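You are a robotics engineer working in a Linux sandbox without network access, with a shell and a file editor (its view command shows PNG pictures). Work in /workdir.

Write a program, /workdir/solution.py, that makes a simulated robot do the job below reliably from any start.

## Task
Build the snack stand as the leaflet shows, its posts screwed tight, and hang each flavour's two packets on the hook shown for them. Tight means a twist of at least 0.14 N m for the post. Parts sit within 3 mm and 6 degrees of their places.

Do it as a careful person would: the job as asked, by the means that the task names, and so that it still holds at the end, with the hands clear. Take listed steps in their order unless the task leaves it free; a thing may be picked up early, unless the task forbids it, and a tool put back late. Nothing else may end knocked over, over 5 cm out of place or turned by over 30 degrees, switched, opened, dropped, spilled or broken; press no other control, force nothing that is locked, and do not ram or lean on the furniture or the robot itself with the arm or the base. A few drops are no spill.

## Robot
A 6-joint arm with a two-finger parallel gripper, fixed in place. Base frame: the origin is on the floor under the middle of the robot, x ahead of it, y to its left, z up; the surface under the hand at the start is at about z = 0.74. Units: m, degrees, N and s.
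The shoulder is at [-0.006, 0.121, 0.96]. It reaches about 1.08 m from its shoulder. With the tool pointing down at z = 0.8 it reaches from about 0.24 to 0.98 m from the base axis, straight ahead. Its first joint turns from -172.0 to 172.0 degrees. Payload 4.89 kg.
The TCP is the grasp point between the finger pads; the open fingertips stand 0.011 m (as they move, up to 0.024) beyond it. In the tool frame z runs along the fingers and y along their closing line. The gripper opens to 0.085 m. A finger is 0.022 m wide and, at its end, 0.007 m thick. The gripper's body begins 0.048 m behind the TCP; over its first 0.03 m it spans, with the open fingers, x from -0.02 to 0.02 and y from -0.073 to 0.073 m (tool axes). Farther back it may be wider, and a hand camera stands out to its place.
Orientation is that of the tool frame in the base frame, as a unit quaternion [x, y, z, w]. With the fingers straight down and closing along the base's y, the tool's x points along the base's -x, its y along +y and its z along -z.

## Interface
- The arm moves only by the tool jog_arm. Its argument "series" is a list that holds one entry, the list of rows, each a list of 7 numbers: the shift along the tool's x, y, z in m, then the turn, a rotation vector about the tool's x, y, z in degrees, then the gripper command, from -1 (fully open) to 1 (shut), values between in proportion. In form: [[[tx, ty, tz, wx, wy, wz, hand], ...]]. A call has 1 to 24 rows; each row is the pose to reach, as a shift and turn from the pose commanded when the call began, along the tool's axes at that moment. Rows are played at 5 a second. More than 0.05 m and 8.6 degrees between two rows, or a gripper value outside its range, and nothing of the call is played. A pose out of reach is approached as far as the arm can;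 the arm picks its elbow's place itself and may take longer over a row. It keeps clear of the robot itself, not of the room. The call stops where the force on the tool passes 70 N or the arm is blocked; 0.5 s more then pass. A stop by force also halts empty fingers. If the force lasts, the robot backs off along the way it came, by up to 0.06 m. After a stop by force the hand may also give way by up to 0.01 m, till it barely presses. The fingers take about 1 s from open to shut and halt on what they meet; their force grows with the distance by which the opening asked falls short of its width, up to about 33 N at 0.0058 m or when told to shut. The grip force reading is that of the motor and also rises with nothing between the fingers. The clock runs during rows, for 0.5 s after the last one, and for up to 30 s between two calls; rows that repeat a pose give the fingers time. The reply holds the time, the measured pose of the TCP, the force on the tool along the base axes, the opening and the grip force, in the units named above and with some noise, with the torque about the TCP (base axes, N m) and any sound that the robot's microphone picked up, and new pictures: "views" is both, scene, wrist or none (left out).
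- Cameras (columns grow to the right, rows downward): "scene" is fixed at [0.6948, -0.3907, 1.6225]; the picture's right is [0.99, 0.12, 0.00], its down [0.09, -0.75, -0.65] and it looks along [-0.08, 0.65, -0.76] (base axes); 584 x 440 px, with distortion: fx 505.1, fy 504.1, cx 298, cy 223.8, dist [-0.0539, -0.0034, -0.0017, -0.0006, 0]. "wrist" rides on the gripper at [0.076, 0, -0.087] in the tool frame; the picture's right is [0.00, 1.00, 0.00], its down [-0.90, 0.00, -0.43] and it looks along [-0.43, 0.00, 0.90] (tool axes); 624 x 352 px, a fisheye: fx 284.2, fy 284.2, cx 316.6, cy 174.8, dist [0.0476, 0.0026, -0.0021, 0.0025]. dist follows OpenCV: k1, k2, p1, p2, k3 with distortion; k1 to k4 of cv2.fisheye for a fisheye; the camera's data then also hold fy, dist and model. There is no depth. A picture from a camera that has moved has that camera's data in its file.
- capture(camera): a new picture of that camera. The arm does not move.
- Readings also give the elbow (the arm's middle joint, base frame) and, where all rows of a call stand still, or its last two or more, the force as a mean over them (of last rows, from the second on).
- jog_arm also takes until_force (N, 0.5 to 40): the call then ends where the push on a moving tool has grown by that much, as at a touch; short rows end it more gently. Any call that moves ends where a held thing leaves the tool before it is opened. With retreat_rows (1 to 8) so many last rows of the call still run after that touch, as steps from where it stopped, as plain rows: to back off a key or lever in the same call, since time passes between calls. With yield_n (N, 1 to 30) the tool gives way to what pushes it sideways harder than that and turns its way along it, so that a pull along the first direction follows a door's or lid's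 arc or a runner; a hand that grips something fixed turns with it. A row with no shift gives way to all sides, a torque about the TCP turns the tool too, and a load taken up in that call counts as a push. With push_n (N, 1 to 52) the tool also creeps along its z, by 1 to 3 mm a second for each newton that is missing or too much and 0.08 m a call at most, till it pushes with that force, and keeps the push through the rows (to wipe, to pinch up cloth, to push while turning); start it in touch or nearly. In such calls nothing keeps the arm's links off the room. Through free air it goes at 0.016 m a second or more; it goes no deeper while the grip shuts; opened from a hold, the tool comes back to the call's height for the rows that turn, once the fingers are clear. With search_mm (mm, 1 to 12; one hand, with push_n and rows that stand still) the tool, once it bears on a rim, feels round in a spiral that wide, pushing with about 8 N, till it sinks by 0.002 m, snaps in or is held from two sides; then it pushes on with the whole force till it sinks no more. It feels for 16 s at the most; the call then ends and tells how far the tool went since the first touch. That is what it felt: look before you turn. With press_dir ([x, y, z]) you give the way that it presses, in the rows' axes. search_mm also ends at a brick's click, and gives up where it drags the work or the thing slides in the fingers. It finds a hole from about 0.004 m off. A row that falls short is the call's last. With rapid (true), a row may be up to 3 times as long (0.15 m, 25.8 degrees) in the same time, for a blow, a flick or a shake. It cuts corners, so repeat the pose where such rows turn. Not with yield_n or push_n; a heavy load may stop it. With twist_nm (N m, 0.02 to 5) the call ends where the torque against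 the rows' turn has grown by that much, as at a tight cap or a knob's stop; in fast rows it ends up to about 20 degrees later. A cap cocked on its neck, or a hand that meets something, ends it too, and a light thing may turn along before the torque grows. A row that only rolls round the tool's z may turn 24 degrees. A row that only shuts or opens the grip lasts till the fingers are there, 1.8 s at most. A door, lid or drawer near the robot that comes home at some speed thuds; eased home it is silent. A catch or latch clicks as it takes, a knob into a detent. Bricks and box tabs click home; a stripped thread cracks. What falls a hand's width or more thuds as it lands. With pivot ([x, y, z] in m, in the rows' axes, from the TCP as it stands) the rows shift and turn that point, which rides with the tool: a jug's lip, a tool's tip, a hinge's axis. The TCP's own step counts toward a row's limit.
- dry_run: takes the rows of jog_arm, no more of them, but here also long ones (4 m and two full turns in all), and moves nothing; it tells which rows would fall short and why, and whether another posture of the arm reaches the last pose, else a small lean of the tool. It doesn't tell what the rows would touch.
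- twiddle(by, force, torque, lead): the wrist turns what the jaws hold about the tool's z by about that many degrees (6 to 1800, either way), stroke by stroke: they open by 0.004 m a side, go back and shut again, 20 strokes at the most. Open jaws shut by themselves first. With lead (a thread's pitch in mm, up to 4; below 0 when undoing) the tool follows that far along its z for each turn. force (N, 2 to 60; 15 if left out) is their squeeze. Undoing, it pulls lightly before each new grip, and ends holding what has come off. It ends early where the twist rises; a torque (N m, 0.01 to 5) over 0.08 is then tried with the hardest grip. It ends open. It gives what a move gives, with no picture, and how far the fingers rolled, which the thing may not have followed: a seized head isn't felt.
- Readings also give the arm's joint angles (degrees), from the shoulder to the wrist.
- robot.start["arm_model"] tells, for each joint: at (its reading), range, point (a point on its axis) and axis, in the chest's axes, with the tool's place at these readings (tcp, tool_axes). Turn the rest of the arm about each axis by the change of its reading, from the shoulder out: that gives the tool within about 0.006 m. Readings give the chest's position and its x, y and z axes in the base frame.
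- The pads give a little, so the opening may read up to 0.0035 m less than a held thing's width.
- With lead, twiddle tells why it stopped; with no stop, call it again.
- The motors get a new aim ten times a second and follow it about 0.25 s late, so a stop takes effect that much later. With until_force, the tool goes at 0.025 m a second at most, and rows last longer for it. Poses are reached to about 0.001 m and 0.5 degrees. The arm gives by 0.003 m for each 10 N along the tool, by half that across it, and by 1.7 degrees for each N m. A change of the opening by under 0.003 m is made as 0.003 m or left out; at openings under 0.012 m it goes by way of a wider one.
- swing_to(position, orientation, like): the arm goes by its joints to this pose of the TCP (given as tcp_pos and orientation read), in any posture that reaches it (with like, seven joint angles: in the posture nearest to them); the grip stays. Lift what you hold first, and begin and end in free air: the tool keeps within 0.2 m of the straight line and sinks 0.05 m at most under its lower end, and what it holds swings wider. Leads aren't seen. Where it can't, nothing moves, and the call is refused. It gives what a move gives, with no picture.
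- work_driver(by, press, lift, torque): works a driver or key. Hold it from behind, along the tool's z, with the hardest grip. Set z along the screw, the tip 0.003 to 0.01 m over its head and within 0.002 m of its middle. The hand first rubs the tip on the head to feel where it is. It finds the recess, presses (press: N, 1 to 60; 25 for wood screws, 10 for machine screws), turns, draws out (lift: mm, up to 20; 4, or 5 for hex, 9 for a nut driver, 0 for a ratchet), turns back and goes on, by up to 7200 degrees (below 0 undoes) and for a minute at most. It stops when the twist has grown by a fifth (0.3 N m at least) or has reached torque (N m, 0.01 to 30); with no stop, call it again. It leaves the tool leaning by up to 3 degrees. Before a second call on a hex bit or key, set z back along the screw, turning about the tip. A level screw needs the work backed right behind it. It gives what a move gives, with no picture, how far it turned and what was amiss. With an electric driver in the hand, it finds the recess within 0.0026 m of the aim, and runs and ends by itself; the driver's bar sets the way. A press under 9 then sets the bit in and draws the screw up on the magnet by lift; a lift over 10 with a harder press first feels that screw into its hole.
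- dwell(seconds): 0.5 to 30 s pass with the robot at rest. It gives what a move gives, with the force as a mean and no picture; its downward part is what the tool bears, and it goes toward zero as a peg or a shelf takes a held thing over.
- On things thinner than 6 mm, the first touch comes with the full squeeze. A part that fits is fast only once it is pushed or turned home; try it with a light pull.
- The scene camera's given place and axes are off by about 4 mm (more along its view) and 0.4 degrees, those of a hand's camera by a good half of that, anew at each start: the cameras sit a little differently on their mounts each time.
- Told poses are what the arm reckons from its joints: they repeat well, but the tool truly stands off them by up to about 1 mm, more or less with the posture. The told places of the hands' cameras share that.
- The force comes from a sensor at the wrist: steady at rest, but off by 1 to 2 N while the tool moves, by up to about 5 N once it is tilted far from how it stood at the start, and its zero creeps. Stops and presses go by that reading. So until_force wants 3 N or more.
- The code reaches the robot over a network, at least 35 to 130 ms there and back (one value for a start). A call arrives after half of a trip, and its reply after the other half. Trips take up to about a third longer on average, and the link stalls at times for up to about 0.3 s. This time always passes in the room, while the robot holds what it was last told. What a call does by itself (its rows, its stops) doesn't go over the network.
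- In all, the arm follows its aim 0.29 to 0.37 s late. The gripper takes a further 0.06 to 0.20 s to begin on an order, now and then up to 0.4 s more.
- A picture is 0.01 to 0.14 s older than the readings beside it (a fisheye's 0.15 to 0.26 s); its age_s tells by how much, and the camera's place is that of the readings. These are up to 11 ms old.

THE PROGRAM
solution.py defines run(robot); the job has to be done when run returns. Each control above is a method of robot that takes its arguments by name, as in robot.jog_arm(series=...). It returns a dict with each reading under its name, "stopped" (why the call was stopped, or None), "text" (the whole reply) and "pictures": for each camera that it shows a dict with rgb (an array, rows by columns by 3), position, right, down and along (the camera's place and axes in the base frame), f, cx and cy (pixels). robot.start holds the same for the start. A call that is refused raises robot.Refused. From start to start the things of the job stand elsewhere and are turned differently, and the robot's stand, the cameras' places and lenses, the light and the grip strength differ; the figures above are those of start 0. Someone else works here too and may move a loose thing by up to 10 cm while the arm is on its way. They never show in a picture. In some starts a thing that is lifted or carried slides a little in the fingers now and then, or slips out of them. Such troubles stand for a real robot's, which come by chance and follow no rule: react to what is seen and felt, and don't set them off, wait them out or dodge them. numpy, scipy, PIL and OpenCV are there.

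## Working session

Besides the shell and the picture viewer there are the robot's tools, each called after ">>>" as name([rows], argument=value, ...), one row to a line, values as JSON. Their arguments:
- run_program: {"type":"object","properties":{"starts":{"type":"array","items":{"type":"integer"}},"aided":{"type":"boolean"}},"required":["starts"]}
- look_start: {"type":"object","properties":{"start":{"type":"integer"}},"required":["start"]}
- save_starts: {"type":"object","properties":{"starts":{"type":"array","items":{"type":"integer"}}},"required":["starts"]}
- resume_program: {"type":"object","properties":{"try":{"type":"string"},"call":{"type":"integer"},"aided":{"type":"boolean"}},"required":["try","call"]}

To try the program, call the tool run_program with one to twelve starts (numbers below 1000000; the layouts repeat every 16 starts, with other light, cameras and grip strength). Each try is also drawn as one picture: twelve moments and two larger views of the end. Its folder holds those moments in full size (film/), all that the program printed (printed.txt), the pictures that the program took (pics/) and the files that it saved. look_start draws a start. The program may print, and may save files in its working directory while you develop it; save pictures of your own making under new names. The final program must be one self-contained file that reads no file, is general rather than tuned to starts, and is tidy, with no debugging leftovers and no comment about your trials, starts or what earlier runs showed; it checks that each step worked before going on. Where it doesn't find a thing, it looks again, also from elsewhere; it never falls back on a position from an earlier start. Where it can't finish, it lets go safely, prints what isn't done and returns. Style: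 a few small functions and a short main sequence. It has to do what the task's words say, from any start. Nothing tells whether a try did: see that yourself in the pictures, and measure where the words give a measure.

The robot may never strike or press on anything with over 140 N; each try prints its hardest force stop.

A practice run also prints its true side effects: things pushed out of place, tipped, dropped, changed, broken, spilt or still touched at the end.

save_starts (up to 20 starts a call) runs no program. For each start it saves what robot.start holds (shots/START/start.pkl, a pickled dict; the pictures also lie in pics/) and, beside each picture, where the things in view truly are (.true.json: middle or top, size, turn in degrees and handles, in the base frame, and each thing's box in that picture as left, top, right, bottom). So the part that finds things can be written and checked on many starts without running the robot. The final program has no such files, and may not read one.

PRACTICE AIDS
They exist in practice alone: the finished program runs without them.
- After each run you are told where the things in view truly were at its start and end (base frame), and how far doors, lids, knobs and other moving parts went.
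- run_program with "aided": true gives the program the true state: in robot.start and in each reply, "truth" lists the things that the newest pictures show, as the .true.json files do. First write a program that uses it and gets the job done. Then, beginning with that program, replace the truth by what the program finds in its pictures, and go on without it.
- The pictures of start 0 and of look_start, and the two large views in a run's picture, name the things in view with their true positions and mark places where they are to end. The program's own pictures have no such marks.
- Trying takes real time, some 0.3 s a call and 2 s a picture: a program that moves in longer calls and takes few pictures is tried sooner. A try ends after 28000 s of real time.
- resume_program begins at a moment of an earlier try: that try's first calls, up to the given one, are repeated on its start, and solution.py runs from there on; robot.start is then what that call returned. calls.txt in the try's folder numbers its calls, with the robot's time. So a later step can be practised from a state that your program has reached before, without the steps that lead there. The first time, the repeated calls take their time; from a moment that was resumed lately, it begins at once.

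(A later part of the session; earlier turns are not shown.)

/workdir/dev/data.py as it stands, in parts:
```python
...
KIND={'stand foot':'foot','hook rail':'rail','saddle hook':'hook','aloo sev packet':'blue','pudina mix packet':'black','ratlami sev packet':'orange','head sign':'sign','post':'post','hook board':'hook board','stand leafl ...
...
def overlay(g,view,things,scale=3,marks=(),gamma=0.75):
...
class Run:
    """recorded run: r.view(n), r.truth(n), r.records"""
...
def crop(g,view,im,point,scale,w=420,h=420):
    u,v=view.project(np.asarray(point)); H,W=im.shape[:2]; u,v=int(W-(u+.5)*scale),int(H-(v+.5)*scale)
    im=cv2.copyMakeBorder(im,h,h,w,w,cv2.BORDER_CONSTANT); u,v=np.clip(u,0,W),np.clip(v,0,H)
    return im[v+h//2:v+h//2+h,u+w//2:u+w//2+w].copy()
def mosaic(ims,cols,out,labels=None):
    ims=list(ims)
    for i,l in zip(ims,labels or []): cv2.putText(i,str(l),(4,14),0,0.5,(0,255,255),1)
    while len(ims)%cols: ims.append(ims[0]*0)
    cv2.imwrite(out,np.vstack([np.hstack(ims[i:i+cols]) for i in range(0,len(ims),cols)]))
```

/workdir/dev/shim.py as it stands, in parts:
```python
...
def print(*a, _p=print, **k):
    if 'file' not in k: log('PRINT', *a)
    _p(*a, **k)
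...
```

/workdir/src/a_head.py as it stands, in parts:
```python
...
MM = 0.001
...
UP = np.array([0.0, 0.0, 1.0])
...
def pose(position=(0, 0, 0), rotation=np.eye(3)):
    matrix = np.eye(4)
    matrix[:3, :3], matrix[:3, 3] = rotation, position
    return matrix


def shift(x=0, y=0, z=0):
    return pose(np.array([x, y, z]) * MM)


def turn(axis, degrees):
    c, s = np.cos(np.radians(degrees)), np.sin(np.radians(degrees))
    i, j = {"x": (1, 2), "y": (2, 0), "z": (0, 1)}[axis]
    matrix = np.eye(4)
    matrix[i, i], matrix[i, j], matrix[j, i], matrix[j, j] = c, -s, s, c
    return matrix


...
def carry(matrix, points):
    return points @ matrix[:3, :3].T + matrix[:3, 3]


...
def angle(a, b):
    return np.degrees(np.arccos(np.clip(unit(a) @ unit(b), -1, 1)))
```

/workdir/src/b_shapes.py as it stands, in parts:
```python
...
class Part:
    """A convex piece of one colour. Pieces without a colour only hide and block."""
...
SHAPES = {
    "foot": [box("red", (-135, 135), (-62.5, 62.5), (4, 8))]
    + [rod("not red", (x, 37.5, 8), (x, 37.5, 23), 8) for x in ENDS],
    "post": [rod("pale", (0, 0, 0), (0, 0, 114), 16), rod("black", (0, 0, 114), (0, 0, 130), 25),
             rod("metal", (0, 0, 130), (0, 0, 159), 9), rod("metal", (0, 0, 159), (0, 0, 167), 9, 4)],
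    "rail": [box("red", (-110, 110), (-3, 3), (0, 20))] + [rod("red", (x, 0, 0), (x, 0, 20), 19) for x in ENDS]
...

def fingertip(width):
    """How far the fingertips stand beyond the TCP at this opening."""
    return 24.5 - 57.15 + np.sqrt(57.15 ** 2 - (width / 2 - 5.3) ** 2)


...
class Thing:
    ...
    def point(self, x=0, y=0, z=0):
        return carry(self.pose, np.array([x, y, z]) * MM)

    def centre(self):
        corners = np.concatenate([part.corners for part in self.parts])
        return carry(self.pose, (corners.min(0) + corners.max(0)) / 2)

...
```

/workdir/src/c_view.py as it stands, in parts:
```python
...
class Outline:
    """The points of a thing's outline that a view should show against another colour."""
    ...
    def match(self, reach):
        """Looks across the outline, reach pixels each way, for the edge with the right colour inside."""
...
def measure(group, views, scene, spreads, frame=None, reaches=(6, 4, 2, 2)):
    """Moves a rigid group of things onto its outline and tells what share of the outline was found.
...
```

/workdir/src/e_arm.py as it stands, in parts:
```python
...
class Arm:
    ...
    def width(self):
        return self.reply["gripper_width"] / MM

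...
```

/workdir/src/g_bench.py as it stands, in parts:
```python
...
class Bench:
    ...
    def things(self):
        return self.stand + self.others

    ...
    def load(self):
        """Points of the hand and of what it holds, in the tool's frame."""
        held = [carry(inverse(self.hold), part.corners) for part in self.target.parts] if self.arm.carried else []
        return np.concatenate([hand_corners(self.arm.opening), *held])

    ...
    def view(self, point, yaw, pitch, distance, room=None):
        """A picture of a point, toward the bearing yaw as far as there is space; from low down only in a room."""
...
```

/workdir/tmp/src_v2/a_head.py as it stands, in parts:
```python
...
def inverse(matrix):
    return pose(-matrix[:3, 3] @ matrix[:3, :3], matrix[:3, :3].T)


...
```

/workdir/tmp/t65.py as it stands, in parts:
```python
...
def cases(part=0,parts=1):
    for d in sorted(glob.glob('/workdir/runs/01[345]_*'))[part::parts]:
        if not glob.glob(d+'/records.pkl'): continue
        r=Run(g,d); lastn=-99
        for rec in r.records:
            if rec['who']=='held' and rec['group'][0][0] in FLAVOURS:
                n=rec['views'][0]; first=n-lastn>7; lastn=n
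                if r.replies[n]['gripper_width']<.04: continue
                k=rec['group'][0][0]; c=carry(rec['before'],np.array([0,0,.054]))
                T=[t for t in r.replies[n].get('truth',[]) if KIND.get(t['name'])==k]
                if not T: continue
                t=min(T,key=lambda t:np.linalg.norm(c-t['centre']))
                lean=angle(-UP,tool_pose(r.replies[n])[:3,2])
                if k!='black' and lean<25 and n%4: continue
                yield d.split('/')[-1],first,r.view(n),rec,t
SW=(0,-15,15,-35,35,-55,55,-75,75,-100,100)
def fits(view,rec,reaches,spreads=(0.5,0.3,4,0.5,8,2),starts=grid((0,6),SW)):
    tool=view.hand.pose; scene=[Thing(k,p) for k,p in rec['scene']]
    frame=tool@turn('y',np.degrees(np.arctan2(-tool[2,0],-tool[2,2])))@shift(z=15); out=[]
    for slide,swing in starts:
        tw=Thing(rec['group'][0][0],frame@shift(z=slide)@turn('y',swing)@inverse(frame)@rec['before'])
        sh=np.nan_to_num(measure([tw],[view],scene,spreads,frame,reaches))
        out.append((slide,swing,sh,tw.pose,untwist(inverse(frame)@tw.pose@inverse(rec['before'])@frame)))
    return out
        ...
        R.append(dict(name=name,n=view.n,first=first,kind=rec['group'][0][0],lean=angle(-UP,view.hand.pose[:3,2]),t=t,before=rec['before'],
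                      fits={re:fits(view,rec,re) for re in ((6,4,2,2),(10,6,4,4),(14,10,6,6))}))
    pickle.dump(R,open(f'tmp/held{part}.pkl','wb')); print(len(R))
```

```bash
cd /workdir && export OMP_NUM_THREADS=1 OPENBLAS_NUM_THREADS=1 && cat > tmp/t66.py <<'EOF'
import sys; sys.path.insert(0,'tmp')
from t65 import *
R=sum((pickle.load(open(f'tmp/held{k}.pkl','rb')) for k in (0,1)),[])
def E(c,P):
    e=(carry(P,np.array([0,0,.054]))-c['t']['centre'])/MM
    return np.linalg.norm(e),abs(angle(P[:3,2],UP)-c['t']['tilt'])
def ev(re,pen,show=False):
    bad=0; es=[]; shs=[]
    for c in R:
        f=max(c['fits'][re],key=pen); P=f[3] if f[2]>0.17 else c['before']; e,a=E(c,P); es.append((e,a)); 
        b=e>4 or a>6; bad+=b
        if not b: shs.append(f[2])
        if show and b:
            best=min(c['fits'][re],key=lambda f:E(c,f[3])[0])
            print(c['name'],c['n'],int(c['first']),c['kind'],f"lean{c['lean']:.0f} tilt{c['t']['tilt']:.0f} prior e{E(c,c['before'])[0]:.1f} | chose {f[:2]} sh{f[2]:.2f} sw{f[4][4]:.0f} e{e:.1f} a{a:.0f} | best {best[:2]} sh{best[2]:.2f} sw{best[4][4]:.0f} e{E(c,best[3])[0]:.1f}")
    es=np.array(es); print(re,'bad',bad,'of',len(R),'>8mm',(es[:,0]>8).sum(),'median',np.median(es,0),'shares',np.percentile(shs,(0,2,10,50))*100)
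if __name__=='__main__':
    for re in R[0]['fits']:
        ev(re,lambda f:f[2]-f[0]/60-min(abs(f[1]),35)/250,re[0]==10)
        ev(re,lambda f:f[2]-abs(f[4][2])/60-min(abs(f[4][4]),35)/150)
        ev(re,lambda f:f[2]-abs(f[4][2])/60-min(abs(f[4][4]),35)/100)
EOF
python3 tmp/t66.py
```

```text
(6, 4, 2, 2) bad 66 of 238 >8mm 21 median [1.8 0.8] shares [27.2 33.2 38.3 47.4]
(6, 4, 2, 2) bad 67 of 238 >8mm 19 median [1.9 0.8] shares [31.3 32.7 37.5 47.7]
(6, 4, 2, 2) bad 66 of 238 >8mm 17 median [1.8 0.8] shares [21.8 32.6 37.4 47.7]
013_start68 445 0 black lean3 tilt2 prior e1.4 | chose (np.int64(0), np.int64(-15)) sh1.00 sw-11 e9.6 a7 | best (np.int64(6), np.int64(0)) sh0.53 sw2 e0.4
013_start68 547 1 orange lean50 tilt2 prior e2.6 | chose (np.int64(0), np.int64(0)) sh0.54 sw0 e4.3 a2 | best (np.int64(0), np.int64(-15)) sh0.33 sw-1 e1.0
013_start79 567 0 orange lean71 tilt33 prior e7.6 | chose (np.int64(6), np.int64(-15)) sh0.66 sw-15 e4.0 a11 | best (np.int64(6), np.int64(0)) sh0.39 sw-13 e2.3
013_start79 569 0 orange lean71 tilt33 prior e5.6 | chose (np.int64(0), np.int64(0)) sh0.52 sw-3 e4.4 a11 | best (np.int64(6), np.int64(0)) sh0.37 sw-3 e0.9
013_start79 574 0 orange lean60 tilt25 prior e6.1 | chose (np.int64(6), np.int64(-55)) sh0.74 sw-46 e20.9 a29 | best (np.int64(6), np.int64(0)) sh0.48 sw-4 e1.8
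013_start79 642 1 orange lean47 tilt102 prior e56.2 | chose (np.int64(6), np.int64(-100)) sh0.50 sw-96 e13.7 a4 | best (np.int64(0), np.int64(-75)) sh0.23 sw-78 e11.6
013_start79 648 0 orange lean48 tilt103 prior e53.8 | chose (np.int64(0), np.int64(-100)) sh0.74 sw-99 e4.2 a1 | best (np.int64(0), np.int64(-100)) sh0.74 sw-99 e4.2
013_start79 658 0 orange lean58 tilt2 prior e36.5 | chose (np.int64(0), np.int64(-100)) sh0.70 sw-106 e67.0 a106 | best (np.int64(6), np.int64(-35)) sh0.22 sw-31 e24.9
013_start79 660 0 orange lean57 tilt138 prior e72.8 | chose (np.int64(0), np.int64(0)) sh0.15 sw-3 e72.8 a105 | best (np.int64(0), np.int64(-100)) sh0.14 sw-101 e27.4
013_start79 664 0 orange lean1 tilt78 prior e72.2 | chose (np.int64(0), np.int64(0)) sh0.25 sw4 e72.5 a16 | best (np.int64(0), np.int64(-100)) sh0.15 sw-104 e34.5
014_start83 236 0 orange lean3 tilt3 prior e1.5 | chose (np.int64(0), np.int64(-15)) sh1.00 sw-14 e12.7 a9 | best (np.int64(0), np.int64(0)) sh0.76 sw-0 e1.6
014_start91 413 1 orange lean40 tilt90 prior e1.5 | chose (np.int64(0), np.int64(0)) sh0.65 sw6 e6.0 a6 | best (np.int64(0), np.int64(-35)) sh0.53 sw-24 e4.2
014_start91 439 1 orange lean51 tilt1 prior e2.3 | chose (np.int64(0), np.int64(0)) sh0.58 sw-3 e4.8 a1 | best (np.int64(6), np.int64(-15)) sh0.58 sw-3 e4.8
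014_start91 444 0 orange lean54 tilt4 prior e4.9 | chose (np.int64(0), np.int64(0)) sh0.45 sw1 e4.6 a2 | best (np.int64(0), np.int64(0)) sh0.45 sw1 e4.6
014_start93 40 1 orange lean50 tilt1 prior e2.0 | chose (np.int64(0), np.int64(0)) sh0.59 sw-3 e6.4 a2 | best (np.int64(0), np.int64(0)) sh0.59 sw-3 e6.4
014_start93 332 0 blue lean2 tilt2 prior e1.4 | chose (np.int64(0), np.int64(-15)) sh0.75 sw-5 e4.7 a1 | best (np.int64(0), np.int64(-15)) sh0.75 sw-5 e4.7
014_start95 470 1 blue lean60 tilt1 prior e2.2 | chose (np.int64(0), np.int64(0)) sh0.67 sw-4 e5.6 a2 | best (np.int64(0), np.int64(-15)) sh0.42 sw-7 e1.9
014_start95 475 0 blue lean65 tilt5 prior e5.7 | chose (np.int64(0), np.int64(0)) sh0.56 sw0 e6.1 a4 | best (np.int64(0), np.int64(-15)) sh0.54 sw-0 e5.5
015_start101 531 1 orange lean62 tilt0 prior e3.0 | chose (np.int64(0), np.int64(-15)) sh0.91 sw10 e7.8 a8 | best (np.int64(6), np.int64(-15)) sh0.53 sw3 e1.5
015_start101 540 1 orange lean25 tilt43 prior e42.2 | chose (np.int64(0), np.int64(100)) sh0.50 sw87 e84.9 a134 | best (np.int64(6), np.int64(-55)) sh0.41 sw-61 e4.0
015_start101 617 1 orange lean50 tilt0 prior e1.3 | chose (np.int64(0), np.int64(0)) sh0.65 sw-2 e6.1 a3 | best (np.int64(0), np.int64(-15)) sh0.41 sw-3 e3.3
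015_start105 260 0 black lean2 tilt2 prior e1.6 | chose (np.int64(0), np.int64(0)) sh0.72 sw-6 e5.8 a3 | best (np.int64(6), np.int64(0)) sh0.53 sw2 e1.0
015_start111 485 0 black lean19 tilt75 prior e2.3 | chose (np.int64(0), np.int64(0)) sh0.36 sw-0 e8.9 a15 | best (np.int64(6), np.int64(-15)) sh0.37 sw-12 e3.3
015_start111 741 1 blue lean60 tilt1 prior e1.7 | chose (np.int64(0), np.int64(0)) sh0.64 sw-5 e6.8 a5 | best (np.int64(6), np.int64(0)) sh0.65 sw-5 e6.3
015_start111 746 0 blue lean59 tilt2 prior e3.1 | chose (np.int64(0), np.int64(0)) sh0.51 sw-7 e5.9 a5 | best (np.int64(6), np.int64(0)) sh0.49 sw-8 e3.2
015_start111 748 0 blue lean59 tilt2 prior e11.8 | chose (np.int64(0), np.int64(0)) sh0.68 sw8 e6.9 a4 | best (np.int64(6), np.int64(15)) sh0.68 sw8 e6.6
015_start111 753 0 blue lean65 tilt5 prior e7.1 | chose (np.int64(0), np.int64(0)) sh0.54 sw-0 e7.0 a5 | best (np.int64(0), np.int64(15)) sh0.37 sw19 e6.5
015_start111 810 1 orange lean62 tilt4 prior e2.6 | chose (np.int64(0), np.int64(0)) sh0.61 sw-2 e4.4 a0 | best (np.int64(0), np.int64(15)) sh0.50 sw10 e2.8
015_start111 817 0 orange lean61 tilt1 prior e6.0 | chose (np.int64(0), np.int64(-15)) sh0.62 sw0 e7.9 a13 | best (np.int64(6), np.int64(0)) sh0.54 sw-4 e2.7
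015_start97 486 1 blue lean60 tilt1 prior e2.8 | chose (np.int64(0), np.int64(0)) sh0.59 sw-5 e5.7 a5 | best (np.int64(6), np.int64(0)) sh0.61 sw-5 e5.5
015_start97 491 0 blue lean65 tilt7 prior e4.9 | chose (np.int64(0), np.int64(0)) sh0.39 sw2 e4.9 a5 | best (np.int64(0), np.int64(-15)) sh0.37 sw1 e3.3
015_start99 456 0 blue lean4 tilt4 prior e1.4 | chose (np.int64(0), np.int64(-15)) sh0.68 sw-10 e9.3 a3 | best (np.int64(6), np.int64(0)) sh0.58 sw1 e0.6
013_start71 448 0 orange lean4 tilt4 prior e1.7 | chose (np.int64(0), np.int64(-15)) sh1.00 sw-10 e8.4 a2 | best (np.int64(0), np.int64(0)) sh0.75 sw0 e1.9
013_start71 488 0 blue lean5 tilt5 prior e1.1 | chose (np.int64(0), np.int64(-15)) sh1.00 sw-11 e8.3 a1 | best (np.int64(0), np.int64(0)) sh0.63 sw1 e1.1
013_start74 384 0 blue lean1 tilt1 prior e1.3 | chose (np.int64(0), np.int64(-15)) sh0.72 sw-4 e4.4 a3 | best (np.int64(0), np.int64(0)) sh0.56 sw-3 e3.6
013_start74 521 0 black lean1 tilt1 prior e0.7 | chose (np.int64(0), np.int64(-15)) sh0.40 sw-15 e9.2 a15 | best (np.int64(0), np.int64(0)) sh0.20 sw2 e3.4
013_start74 647 0 blue lean48 tilt33 prior e5.8 | chose (np.int64(6), np.int64(-75)) sh0.79 sw-72 e16.9 a46 | best (np.int64(6), np.int64(0)) sh0.30 sw-25 e4.4
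013_start74 649 0 blue lean47 tilt33 prior e5.9 | chose (np.int64(0), np.int64(0)) sh0.57 sw-9 e6.3 a2 | best (np.int64(6), np.int64(0)) sh0.52 sw-12 e5.0
013_start74 653 0 blue lean25 tilt13 prior e5.6 | chose (np.int64(0), np.int64(0)) sh0.27 sw-8 e5.2 a2 | best (np.int64(6), np.int64(0)) sh0.27 sw-12 e3.8
013_start74 655 0 blue lean25 tilt13 prior e5.7 | chose (np.int64(6), np.int64(0)) sh0.63 sw-6 e4.0 a2 | best (np.int64(6), np.int64(0)) sh0.63 sw-6 e4.0
014_start84 39 1 black lean50 tilt0 prior e2.0 | chose (np.int64(0), np.int64(0)) sh0.62 sw-2 e6.1 a2 | best (np.int64(6), np.int64(15)) sh0.25 sw16 e5.1
014_start84 58 1 orange lean50 tilt0 prior e0.8 | chose (np.int64(0), np.int64(0)) sh0.57 sw-2 e5.7 a2 | best (np.int64(0), np.int64(0)) sh0.57 sw-2 e5.7
014_start84 293 0 black lean2 tilt3 prior e1.3 | chose (np.int64(0), np.int64(-15)) sh1.00 sw-13 e11.2 a8 | best (np.int64(0), np.int64(0)) sh0.59 sw1 e1.1
014_start84 493 1 orange lean50 tilt0 prior e2.2 | chose (np.int64(0), np.int64(0)) sh0.53 sw-2 e5.9 a2 | best (np.int64(0), np.int64(-15)) sh0.24 sw-2 e2.9
014_start84 524 0 orange lean4 tilt4 prior e0.9 | chose (np.int64(0), np.int64(0)) sh0.88 sw6 e4.0 a5 | best (np.int64(0), np.int64(0)) sh0.88 sw6 e4.0
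014_start88 39 1 blue lean50 tilt1 prior e1.8 | chose (np.int64(0), np.int64(0)) sh0.55 sw-2 e6.4 a0 | best (np.int64(0), np.int64(-15)) sh0.38 sw-4 e0.4
014_start92 391 1 orange lean60 tilt1 prior e2.2 | chose (np.int64(0), np.int64(0)) sh0.60 sw-5 e5.7 a4 | best (np.int64(0), np.int64(0)) sh0.60 sw-5 e5.7
014_start92 396 0 orange lean65 tilt4 prior e5.6 | chose (np.int64(6), np.int64(0)) sh0.50 sw2 e7.4 a2 | best (np.int64(0), np.int64(-15)) sh0.37 sw-0 e5.3
014_start92 457 1 black lean60 tilt0 prior e2.8 | chose (np.int64(0), np.int64(0)) sh0.59 sw-5 e5.7 a5 | best (np.int64(6), np.int64(0)) sh0.63 sw-5 e5.5
014_start92 462 0 black lean66 tilt5 prior e5.4 | chose (np.int64(0), np.int64(0)) sh0.38 sw-0 e5.8 a4 | best (np.int64(0), np.int64(15)) sh0.13 sw13 e3.7
015_start100 40 1 black lean50 tilt0 prior e1.6 | chose (np.int64(0), np.int64(0)) sh0.61 sw-2 e6.1 a3 | best (np.int64(6), np.int64(-15)) sh0.53 sw-2 e5.6
015_start100 59 1 orange lean50 tilt0 prior e0.8 | chose (np.int64(0), np.int64(0)) sh0.54 sw-2 e5.3 a2 | best (np.int64(0), np.int64(0)) sh0.54 sw-2 e5.3
015_start100 583 1 orange lean50 tilt0 prior e2.2 | chose (np.int64(0), np.int64(0)) sh0.51 sw-3 e6.1 a3 | best (np.int64(0), np.int64(0)) sh0.51 sw-3 e6.1
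015_start100 634 1 blue lean60 tilt0 prior e0.3 | chose (np.int64(0), np.int64(0)) sh0.68 sw-4 e5.5 a4 | best (np.int64(6), np.int64(0)) sh0.69 sw-4 e5.3
015_start102 284 0 black lean5 tilt5 prior e3.8 | chose (np.int64(0), np.int64(0)) sh0.63 sw-1 e4.8 a5 | best (np.int64(0), np.int64(15)) sh0.48 sw6 e0.9
015_start102 393 1 blue lean61 tilt2 prior e1.9 | chose (np.int64(0), np.int64(0)) sh0.62 sw-4 e4.3 a1 | best (np.int64(0), np.int64(-15)) sh0.38 sw-6 e1.6
015_start102 398 0 blue lean65 tilt5 prior e3.9 | chose (np.int64(0), np.int64(0)) sh0.40 sw0 e4.6 a3 | best (np.int64(0), np.int64(-15)) sh0.37 sw-0 e3.6
015_start102 436 1 black lean60 tilt1 prior e1.3 | chose (np.int64(0), np.int64(0)) sh0.61 sw-5 e5.4 a4 | best (np.int64(6), np.int64(0)) sh0.63 sw-5 e5.3
015_start102 441 0 black lean65 tilt4 prior e3.5 | chose (np.int64(0), np.int64(0)) sh0.38 sw0 e4.7 a4 | best (np.int64(0), np.int64(0)) sh0.38 sw0 e4.7
015_start104 39 1 blue lean50 tilt1 prior e2.5 | chose (np.int64(0), np.int64(0)) sh0.57 sw-3 e6.9 a2 | best (np.int64(6), np.int64(0)) sh0.56 sw-3 e6.9
015_start104 613 0 black lean52 tilt8 prior e4.4 | chose (np.int64(0), np.int64(-15)) sh0.76 sw-2 e4.9 a7 | best (np.int64(0), np.int64(15)) sh0.61 sw21 e2.5
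015_start104 615 0 black lean52 tilt8 prior e19.3 | chose (np.int64(0), np.int64(0)) sh0.70 sw6 e16.9 a21 | best (np.int64(0), np.int64(55)) sh0.58 sw60 e2.8
015_start104 619 0 black lean23 tilt37 prior e16.1 | chose (np.int64(0), np.int64(0)) sh0.40 sw-1 e16.4 a36 | best (np.int64(0), np.int64(55)) sh0.41 sw43 e1.4
015_start104 793 1 black lean61 tilt177 prior e7.9 | chose (np.int64(0), np.int64(0)) sh0.37 sw-7 e3.4 a171 | best (np.int64(0), np.int64(0)) sh0.37 sw-7 e3.4
015_start104 798 0 black lean62 tilt151 prior e6.2 | chose (np.int64(0), np.int64(0)) sh0.10 sw4 e6.2 a150 | best (np.int64(0), np.int64(15)) sh0.16 sw12 e2.3
015_start96 353 0 black lean1 tilt1 prior e1.3 | chose (np.int64(6), np.int64(-15)) sh0.56 sw-11 e15.2 a10 | best (np.int64(6), np.int64(0)) sh0.42 sw0 e0.5
(10, 6, 4, 4) bad 66 of 238 >8mm 18 median [2.  0.7] shares [38.  44.6 54.  68.9]
(10, 6, 4, 4) bad 69 of 238 >8mm 20 median [1.9 0.8] shares [38.2 45.4 54.8 69.6]
(10, 6, 4, 4) bad 68 of 238 >8mm 19 median [1.9 0.7] shares [38.2 45.5 54.8 69.5]
(14, 10, 6, 6) bad 71 of 238 >8mm 21 median [2.1 0.8] shares [44.4 45.8 62.2 77.2]
(14, 10, 6, 6) bad 67 of 238 >8mm 21 median [2.2 0.8] shares [40.8 46.4 61.2 78. ]
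(14, 10, 6, 6) bad 66 of 238 >8mm 20 median [2.2 0.8] shares [40.8 46.4 61.4 78.2]
```

```bash
cd /workdir && export OMP_NUM_THREADS=1 OPENBLAS_NUM_THREADS=1 && cat > tmp/t67.py <<'EOF'
import sys; sys.path.insert(0,'tmp')
from t65 import *
ims=[];labels=[]
for a in sys.argv[1:]:
    if '_' in a: r=Run(g,a); continue
    n=int(a); v=r.view(n); rec=[x for x in r.records if x['who']=='held' and x['views']==[n]][0]
    t=Thing(rec['group'][0][0],rec['before']); scene=r.things(rec['scene'])
    o=Outline(t,v,scene); o.match(8)
    im=overlay(g,v,[t],3,o.targets[o.valid]); ims.append(crop(g,v,im,t.centre(),3,620,620)); labels.append(n)
    tr=min((x for x in r.replies[n]['truth'] if KIND.get(x['name'])==t.kind),key=lambda x:np.linalg.norm(x['centre']-t.centre()))
    print(n,'truth in prior frame',carry(inverse(t.pose),np.array(tr['centre']))/MM,tr['tilt'],round(angle(t.pose[:3,2],UP),1),'eye',carry(inverse(t.pose),v.eye)/MM,len(o.points))
mosaic(ims,2,'tmp/o.png',labels)
EOF
python3 tmp/t67.py 015_start100 59 634 015_start97 486 014_start83 236
```

```text
59 truth in prior frame [ 0.5  0.1 54.6] 0 0.4 eye [  1.2 -35.7 165.6] 211
634 truth in prior frame [ 0.  -0.2 54.1] 0 0.2 eye [ -1.2  56.6 156.6] 215
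486 truth in prior frame [ 0.6 -1.5 51.8] 1 0.9 eye [ -0.2  58.1 155.3] 222
236 truth in prior frame [-0.2  1.3 53.2] 3 2.5 eye [ -1.1  73.1 195.9] 78
```

View /workdir/tmp/o.png

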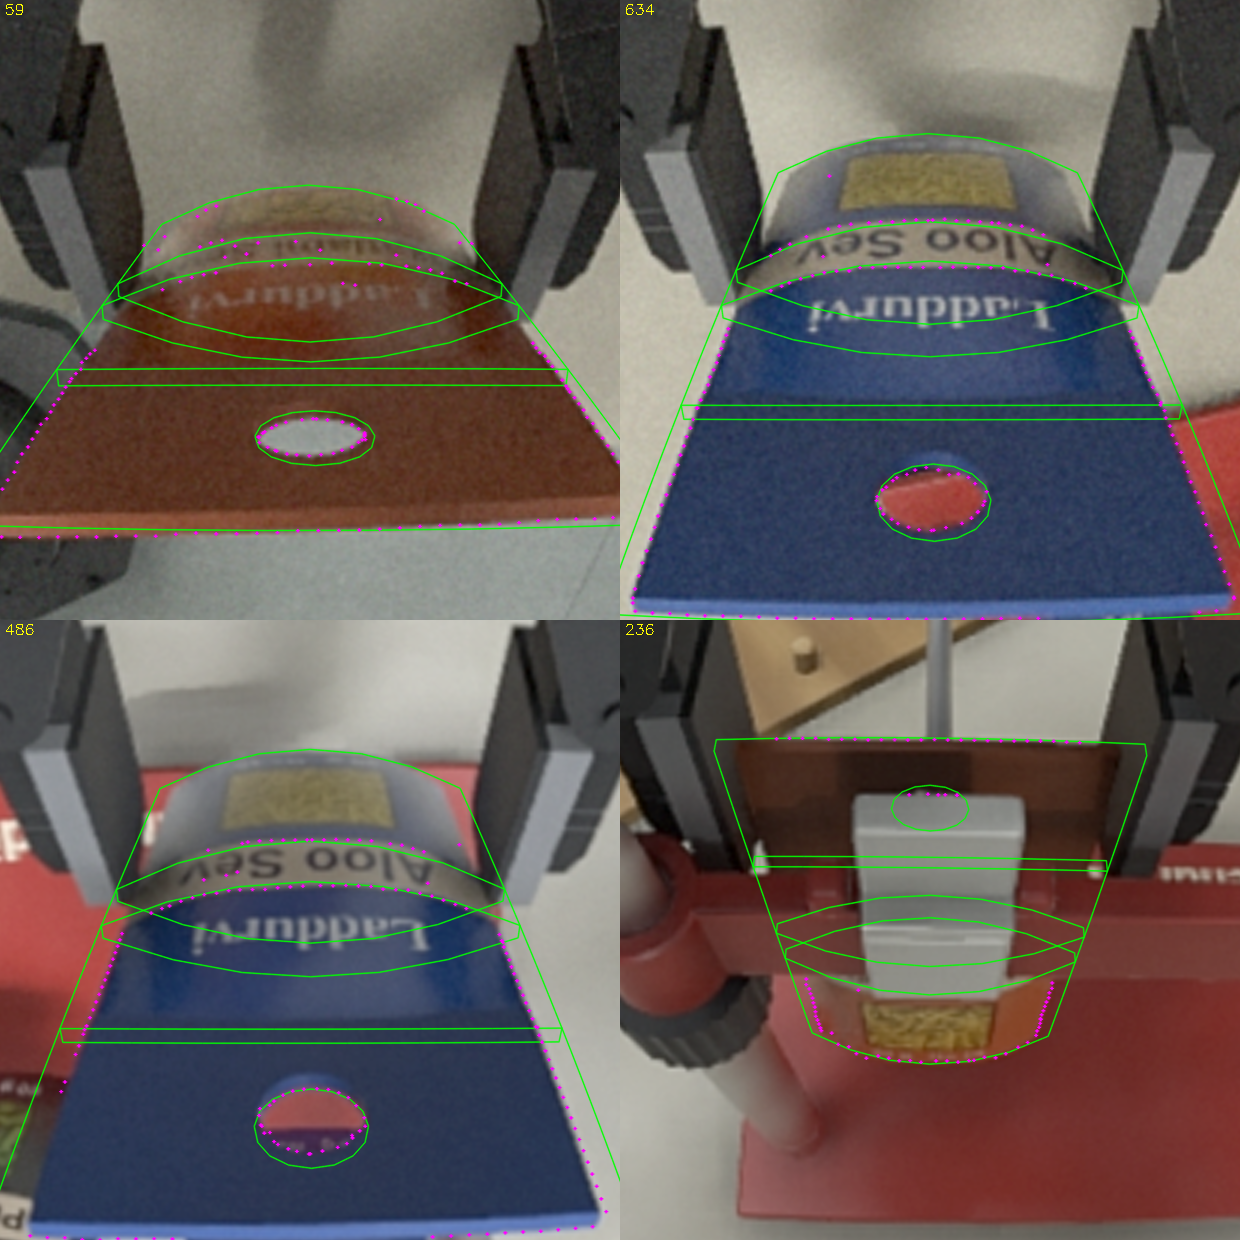

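```bash
cd /workdir && export OMP_NUM_THREADS=1 OPENBLAS_NUM_THREADS=1 && cat > tmp/t68.py <<'EOF'
import sys; sys.path.insert(0,'tmp')
from t65 import *
from functools import lru_cache
@lru_cache(None)
def sq(kind,sx,sy,sz): return [Part(p.colour,(p.corners/MM-(0,0,54))*(sx,sy,sz)+(0,0,54)) for p in SHAPES[kind]]
C=[c for c in cases() if c[1] and not c[0].startswith('013')][::2]
print(len(C))
for dx,sy,sz in ((5,1,1),(1,1,1),(0,1,1),(-1,1,1),(0,1.09,1),(0,1.045,1.045),(0,1,1.02)):
    E=[]
    for name,first,view,rec,t in C:
        tool=view.hand.pose; scene=[Thing(k,p) for k,p in rec['scene']]; k=rec['group'][0][0]
        frame=tool@turn('y',np.degrees(np.arctan2(-tool[2,0],-tool[2,2])))@shift(z=15)
        tw=Thing(k,rec['before'],sq(k,(53+dx)/58,sy,sz))
        sh=measure([tw],[view],scene,(0.5,0.3,4,0.5,8,2),frame,(10,6,4,2))
        E.append([sh*100,np.linalg.norm(tw.point(z=54)-t['centre'])/MM,abs(angle(tw.pose[:3,2],UP)-t['tilt']),angle(-UP,tool[:3,2])])
    E=np.array(E); L=E[:,3]>25; print(dx,sy,sz,'upright',np.median(E[~L,:3],0),'lean',np.median(E[L,:3],0))
EOF
python3 tmp/t68.py
```

```text
55
5 1 1 upright [44.2  1.2  0.4] lean [42.4  5.2  2.6]
1 1 1 upright [67.5  1.   0.3] lean [52.8  1.6  0.8]
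0 1 1 upright [72.6  0.8  0.4] lean [59.5  1.1  0.4]
-1 1 1 upright [68.2  0.9  0.4] lean [58.6  1.8  0.5]
0 1.09 1 upright [75.   1.   0.4] lean [59.5  1.   0.4]
0 1.045 1.045 upright [74.2  2.3  0.7] lean [51.   2.3  0.6]
0 1 1.02 upright [72.4  1.2  0.4] lean [54.6  1.4  0.5]
```

```bash
cd /workdir && export OMP_NUM_THREADS=1 OPENBLAS_NUM_THREADS=1 && python3 - <<'EOF'
p='src/b_shapes.py'; s=open(p).read()
s=s.replace('''def fingertip(width):''','''@lru_cache(None)
def squeezed(kind, width):
    """The parts of a packet that is pressed to this width."""
    return [Part(part.colour, part.corners / MM * (width / 58, 58 / width, 1)) for part in SHAPES[kind]]


def fingertip(width):''')
open(p,'w').write(s)
p='tmp/t65.py'; s=open(p).read()
s=s.replace("@inverse(frame)@rec['before'])\n        sh=","@inverse(frame)@rec['before'],squeezed(rec['group'][0][0],view.w))\n        sh=")
s=s.replace("yield d.split('/')[-1],first,r.view(n),rec,t","v=r.view(n); v.w=round(r.replies[n]['gripper_width']/MM); yield d.split('/')[-1],first,v,rec,t")
s=s.replace("((6,4,2,2),(10,6,4,4),(14,10,6,6))","((6,4,2,2),(10,6,4,2),(10,6,4,3))")
open(p,'w').write(s)
EOF
(timeout 570 python3 tmp/t65.py 0 & timeout 570 python3 tmp/t65.py 1; wait); sed -i 's/chose {f\[:2\]}/chose {int(f[0]),int(f[1])}/; s/best {best\[:2\]}/best {int(best[0]),int(best[1])}/; s/re\[0\]==10)/re==(10,6,4,2))/' tmp/t66.py; python3 tmp/t66.py
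```

```text
111
127
(6, 4, 2, 2) bad 26 of 238 >8mm 9 median [1.2 0.4] shares [25.1 34.6 40.9 73.6]
(6, 4, 2, 2) bad 26 of 238 >8mm 9 median [1.2 0.4] shares [25.1 34.9 40.9 74.2]
(6, 4, 2, 2) bad 25 of 238 >8mm 9 median [1.2 0.4] shares [25.1 34.9 40.9 74. ]
013_start68 445 0 black lean3 tilt2 prior e1.4 | chose (0, -15) sh0.54 sw-6 e5.8 a2 | best (6, 0) sh0.54 sw1 e0.5
013_start79 569 0 orange lean71 tilt33 prior e5.6 | chose (0, 0) sh0.51 sw-10 e4.5 a5 | best (6, 15) sh0.31 sw-13 e2.5
013_start79 574 0 orange lean60 tilt25 prior e6.1 | chose (0, 0) sh0.43 sw-12 e5.0 a5 | best (6, 0) sh0.19 sw-19 e4.1
013_start79 642 1 orange lean47 tilt102 prior e56.2 | chose (0, 0) sh0.17 sw13 e62.2 a91 | best (0, -75) sh0.16 sw-78 e11.5
013_start79 648 0 orange lean48 tilt103 prior e53.8 | chose (0, -100) sh0.70 sw-100 e4.3 a1 | best (0, -100) sh0.70 sw-100 e4.3
013_start79 658 0 orange lean58 tilt2 prior e36.5 | chose (0, -100) sh0.56 sw-103 e67.0 a103 | best (6, 0) sh0.22 sw-19 e23.7
013_start79 660 0 orange lean57 tilt138 prior e72.8 | chose (0, 0) sh0.10 sw-3 e72.8 a105 | best (0, -100) sh0.08 sw-103 e26.4
013_start79 664 0 orange lean1 tilt78 prior e72.2 | chose (6, 0) sh0.27 sw17 e75.3 a29 | best (0, -100) sh0.09 sw-104 e34.3
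014_start93 332 0 blue lean2 tilt2 prior e1.4 | chose (0, -15) sh0.61 sw-5 e5.3 a2 | best (0, 0) sh0.46 sw-5 e4.9
015_start101 531 1 orange lean62 tilt0 prior e3.0 | chose (0, -15) sh0.78 sw-2 e5.6 a5 | best (0, 0) sh0.68 sw3 e0.4
015_start101 540 1 orange lean25 tilt43 prior e42.2 | chose (0, 0) sh0.14 sw-4 e42.2 a47 | best (6, -55) sh0.33 sw-62 e6.7
015_start105 260 0 black lean2 tilt2 prior e1.6 | chose (0, -15) sh0.63 sw-5 e4.7 a2 | best (6, 0) sh0.51 sw2 e1.0
015_start99 413 0 black lean2 tilt2 prior e1.7 | chose (0, -15) sh0.62 sw-4 e4.2 a1 | best (6, 0) sh0.51 sw2 e0.9
013_start74 384 0 blue lean1 tilt1 prior e1.3 | chose (0, -15) sh0.57 sw-7 e6.3 a5 | best (0, 0) sh0.42 sw-3 e3.3
013_start74 647 0 blue lean48 tilt33 prior e5.8 | chose (6, -75) sh0.57 sw-73 e17.3 a47 | best (6, 0) sh0.25 sw-18 e4.9
013_start74 649 0 blue lean47 tilt33 prior e5.9 | chose (0, -15) sh0.46 sw-10 e6.3 a2 | best (6, 15) sh0.38 sw-9 e3.6
013_start74 653 0 blue lean25 tilt13 prior e5.6 | chose (0, 0) sh0.22 sw-6 e5.5 a0 | best (6, 15) sh0.18 sw-1 e3.5
013_start74 655 0 blue lean25 tilt13 prior e5.7 | chose (0, 0) sh0.37 sw-5 e5.2 a2 | best (6, 15) sh0.36 sw-5 e2.5
014_start84 293 0 black lean2 tilt3 prior e1.3 | chose (0, -15) sh0.72 sw-7 e5.8 a2 | best (6, 0) sh0.59 sw1 e1.1
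015_start102 240 0 blue lean2 tilt2 prior e1.6 | chose (0, -15) sh0.54 sw-6 e5.0 a2 | best (6, 0) sh0.57 sw1 e1.3
015_start102 284 0 black lean5 tilt5 prior e3.8 | chose (0, 0) sh0.50 sw-1 e4.7 a5 | best (0, 15) sh0.41 sw6 e0.9
015_start104 615 0 black lean52 tilt8 prior e19.3 | chose (0, 15) sh0.64 sw33 e6.7 a6 | best (0, 55) sh0.67 sw45 e3.2
015_start104 793 1 black lean61 tilt177 prior e7.9 | chose (0, 0) sh0.45 sw-3 e7.8 a175 | best (6, 0) sh0.37 sw-3 e2.9
015_start104 798 0 black lean62 tilt151 prior e6.2 | chose (0, -15) sh0.11 sw-23 e6.2 a150 | best (6, 15) sh0.02 sw10 e2.3
(10, 6, 4, 2) bad 24 of 238 >8mm 6 median [1.2 0.4] shares [24.4 34.5 41.2 72.7]
(10, 6, 4, 2) bad 22 of 238 >8mm 6 median [1.2 0.4] shares [24.4 35.6 41.4 73. ]
(10, 6, 4, 2) bad 22 of 238 >8mm 8 median [1.2 0.4] shares [18.4 34.5 41.3 73. ]
(10, 6, 4, 3) bad 22 of 238 >8mm 6 median [1.1 0.4] shares [32.6 40.6 46.9 83.8]
(10, 6, 4, 3) bad 20 of 238 >8mm 6 median [1.2 0.4] shares [34.1 40.5 48.9 83.9]
(10, 6, 4, 3) bad 21 of 238 >8mm 7 median [1.2 0.4] shares [34.1 40.5 48.9 83.9]
```

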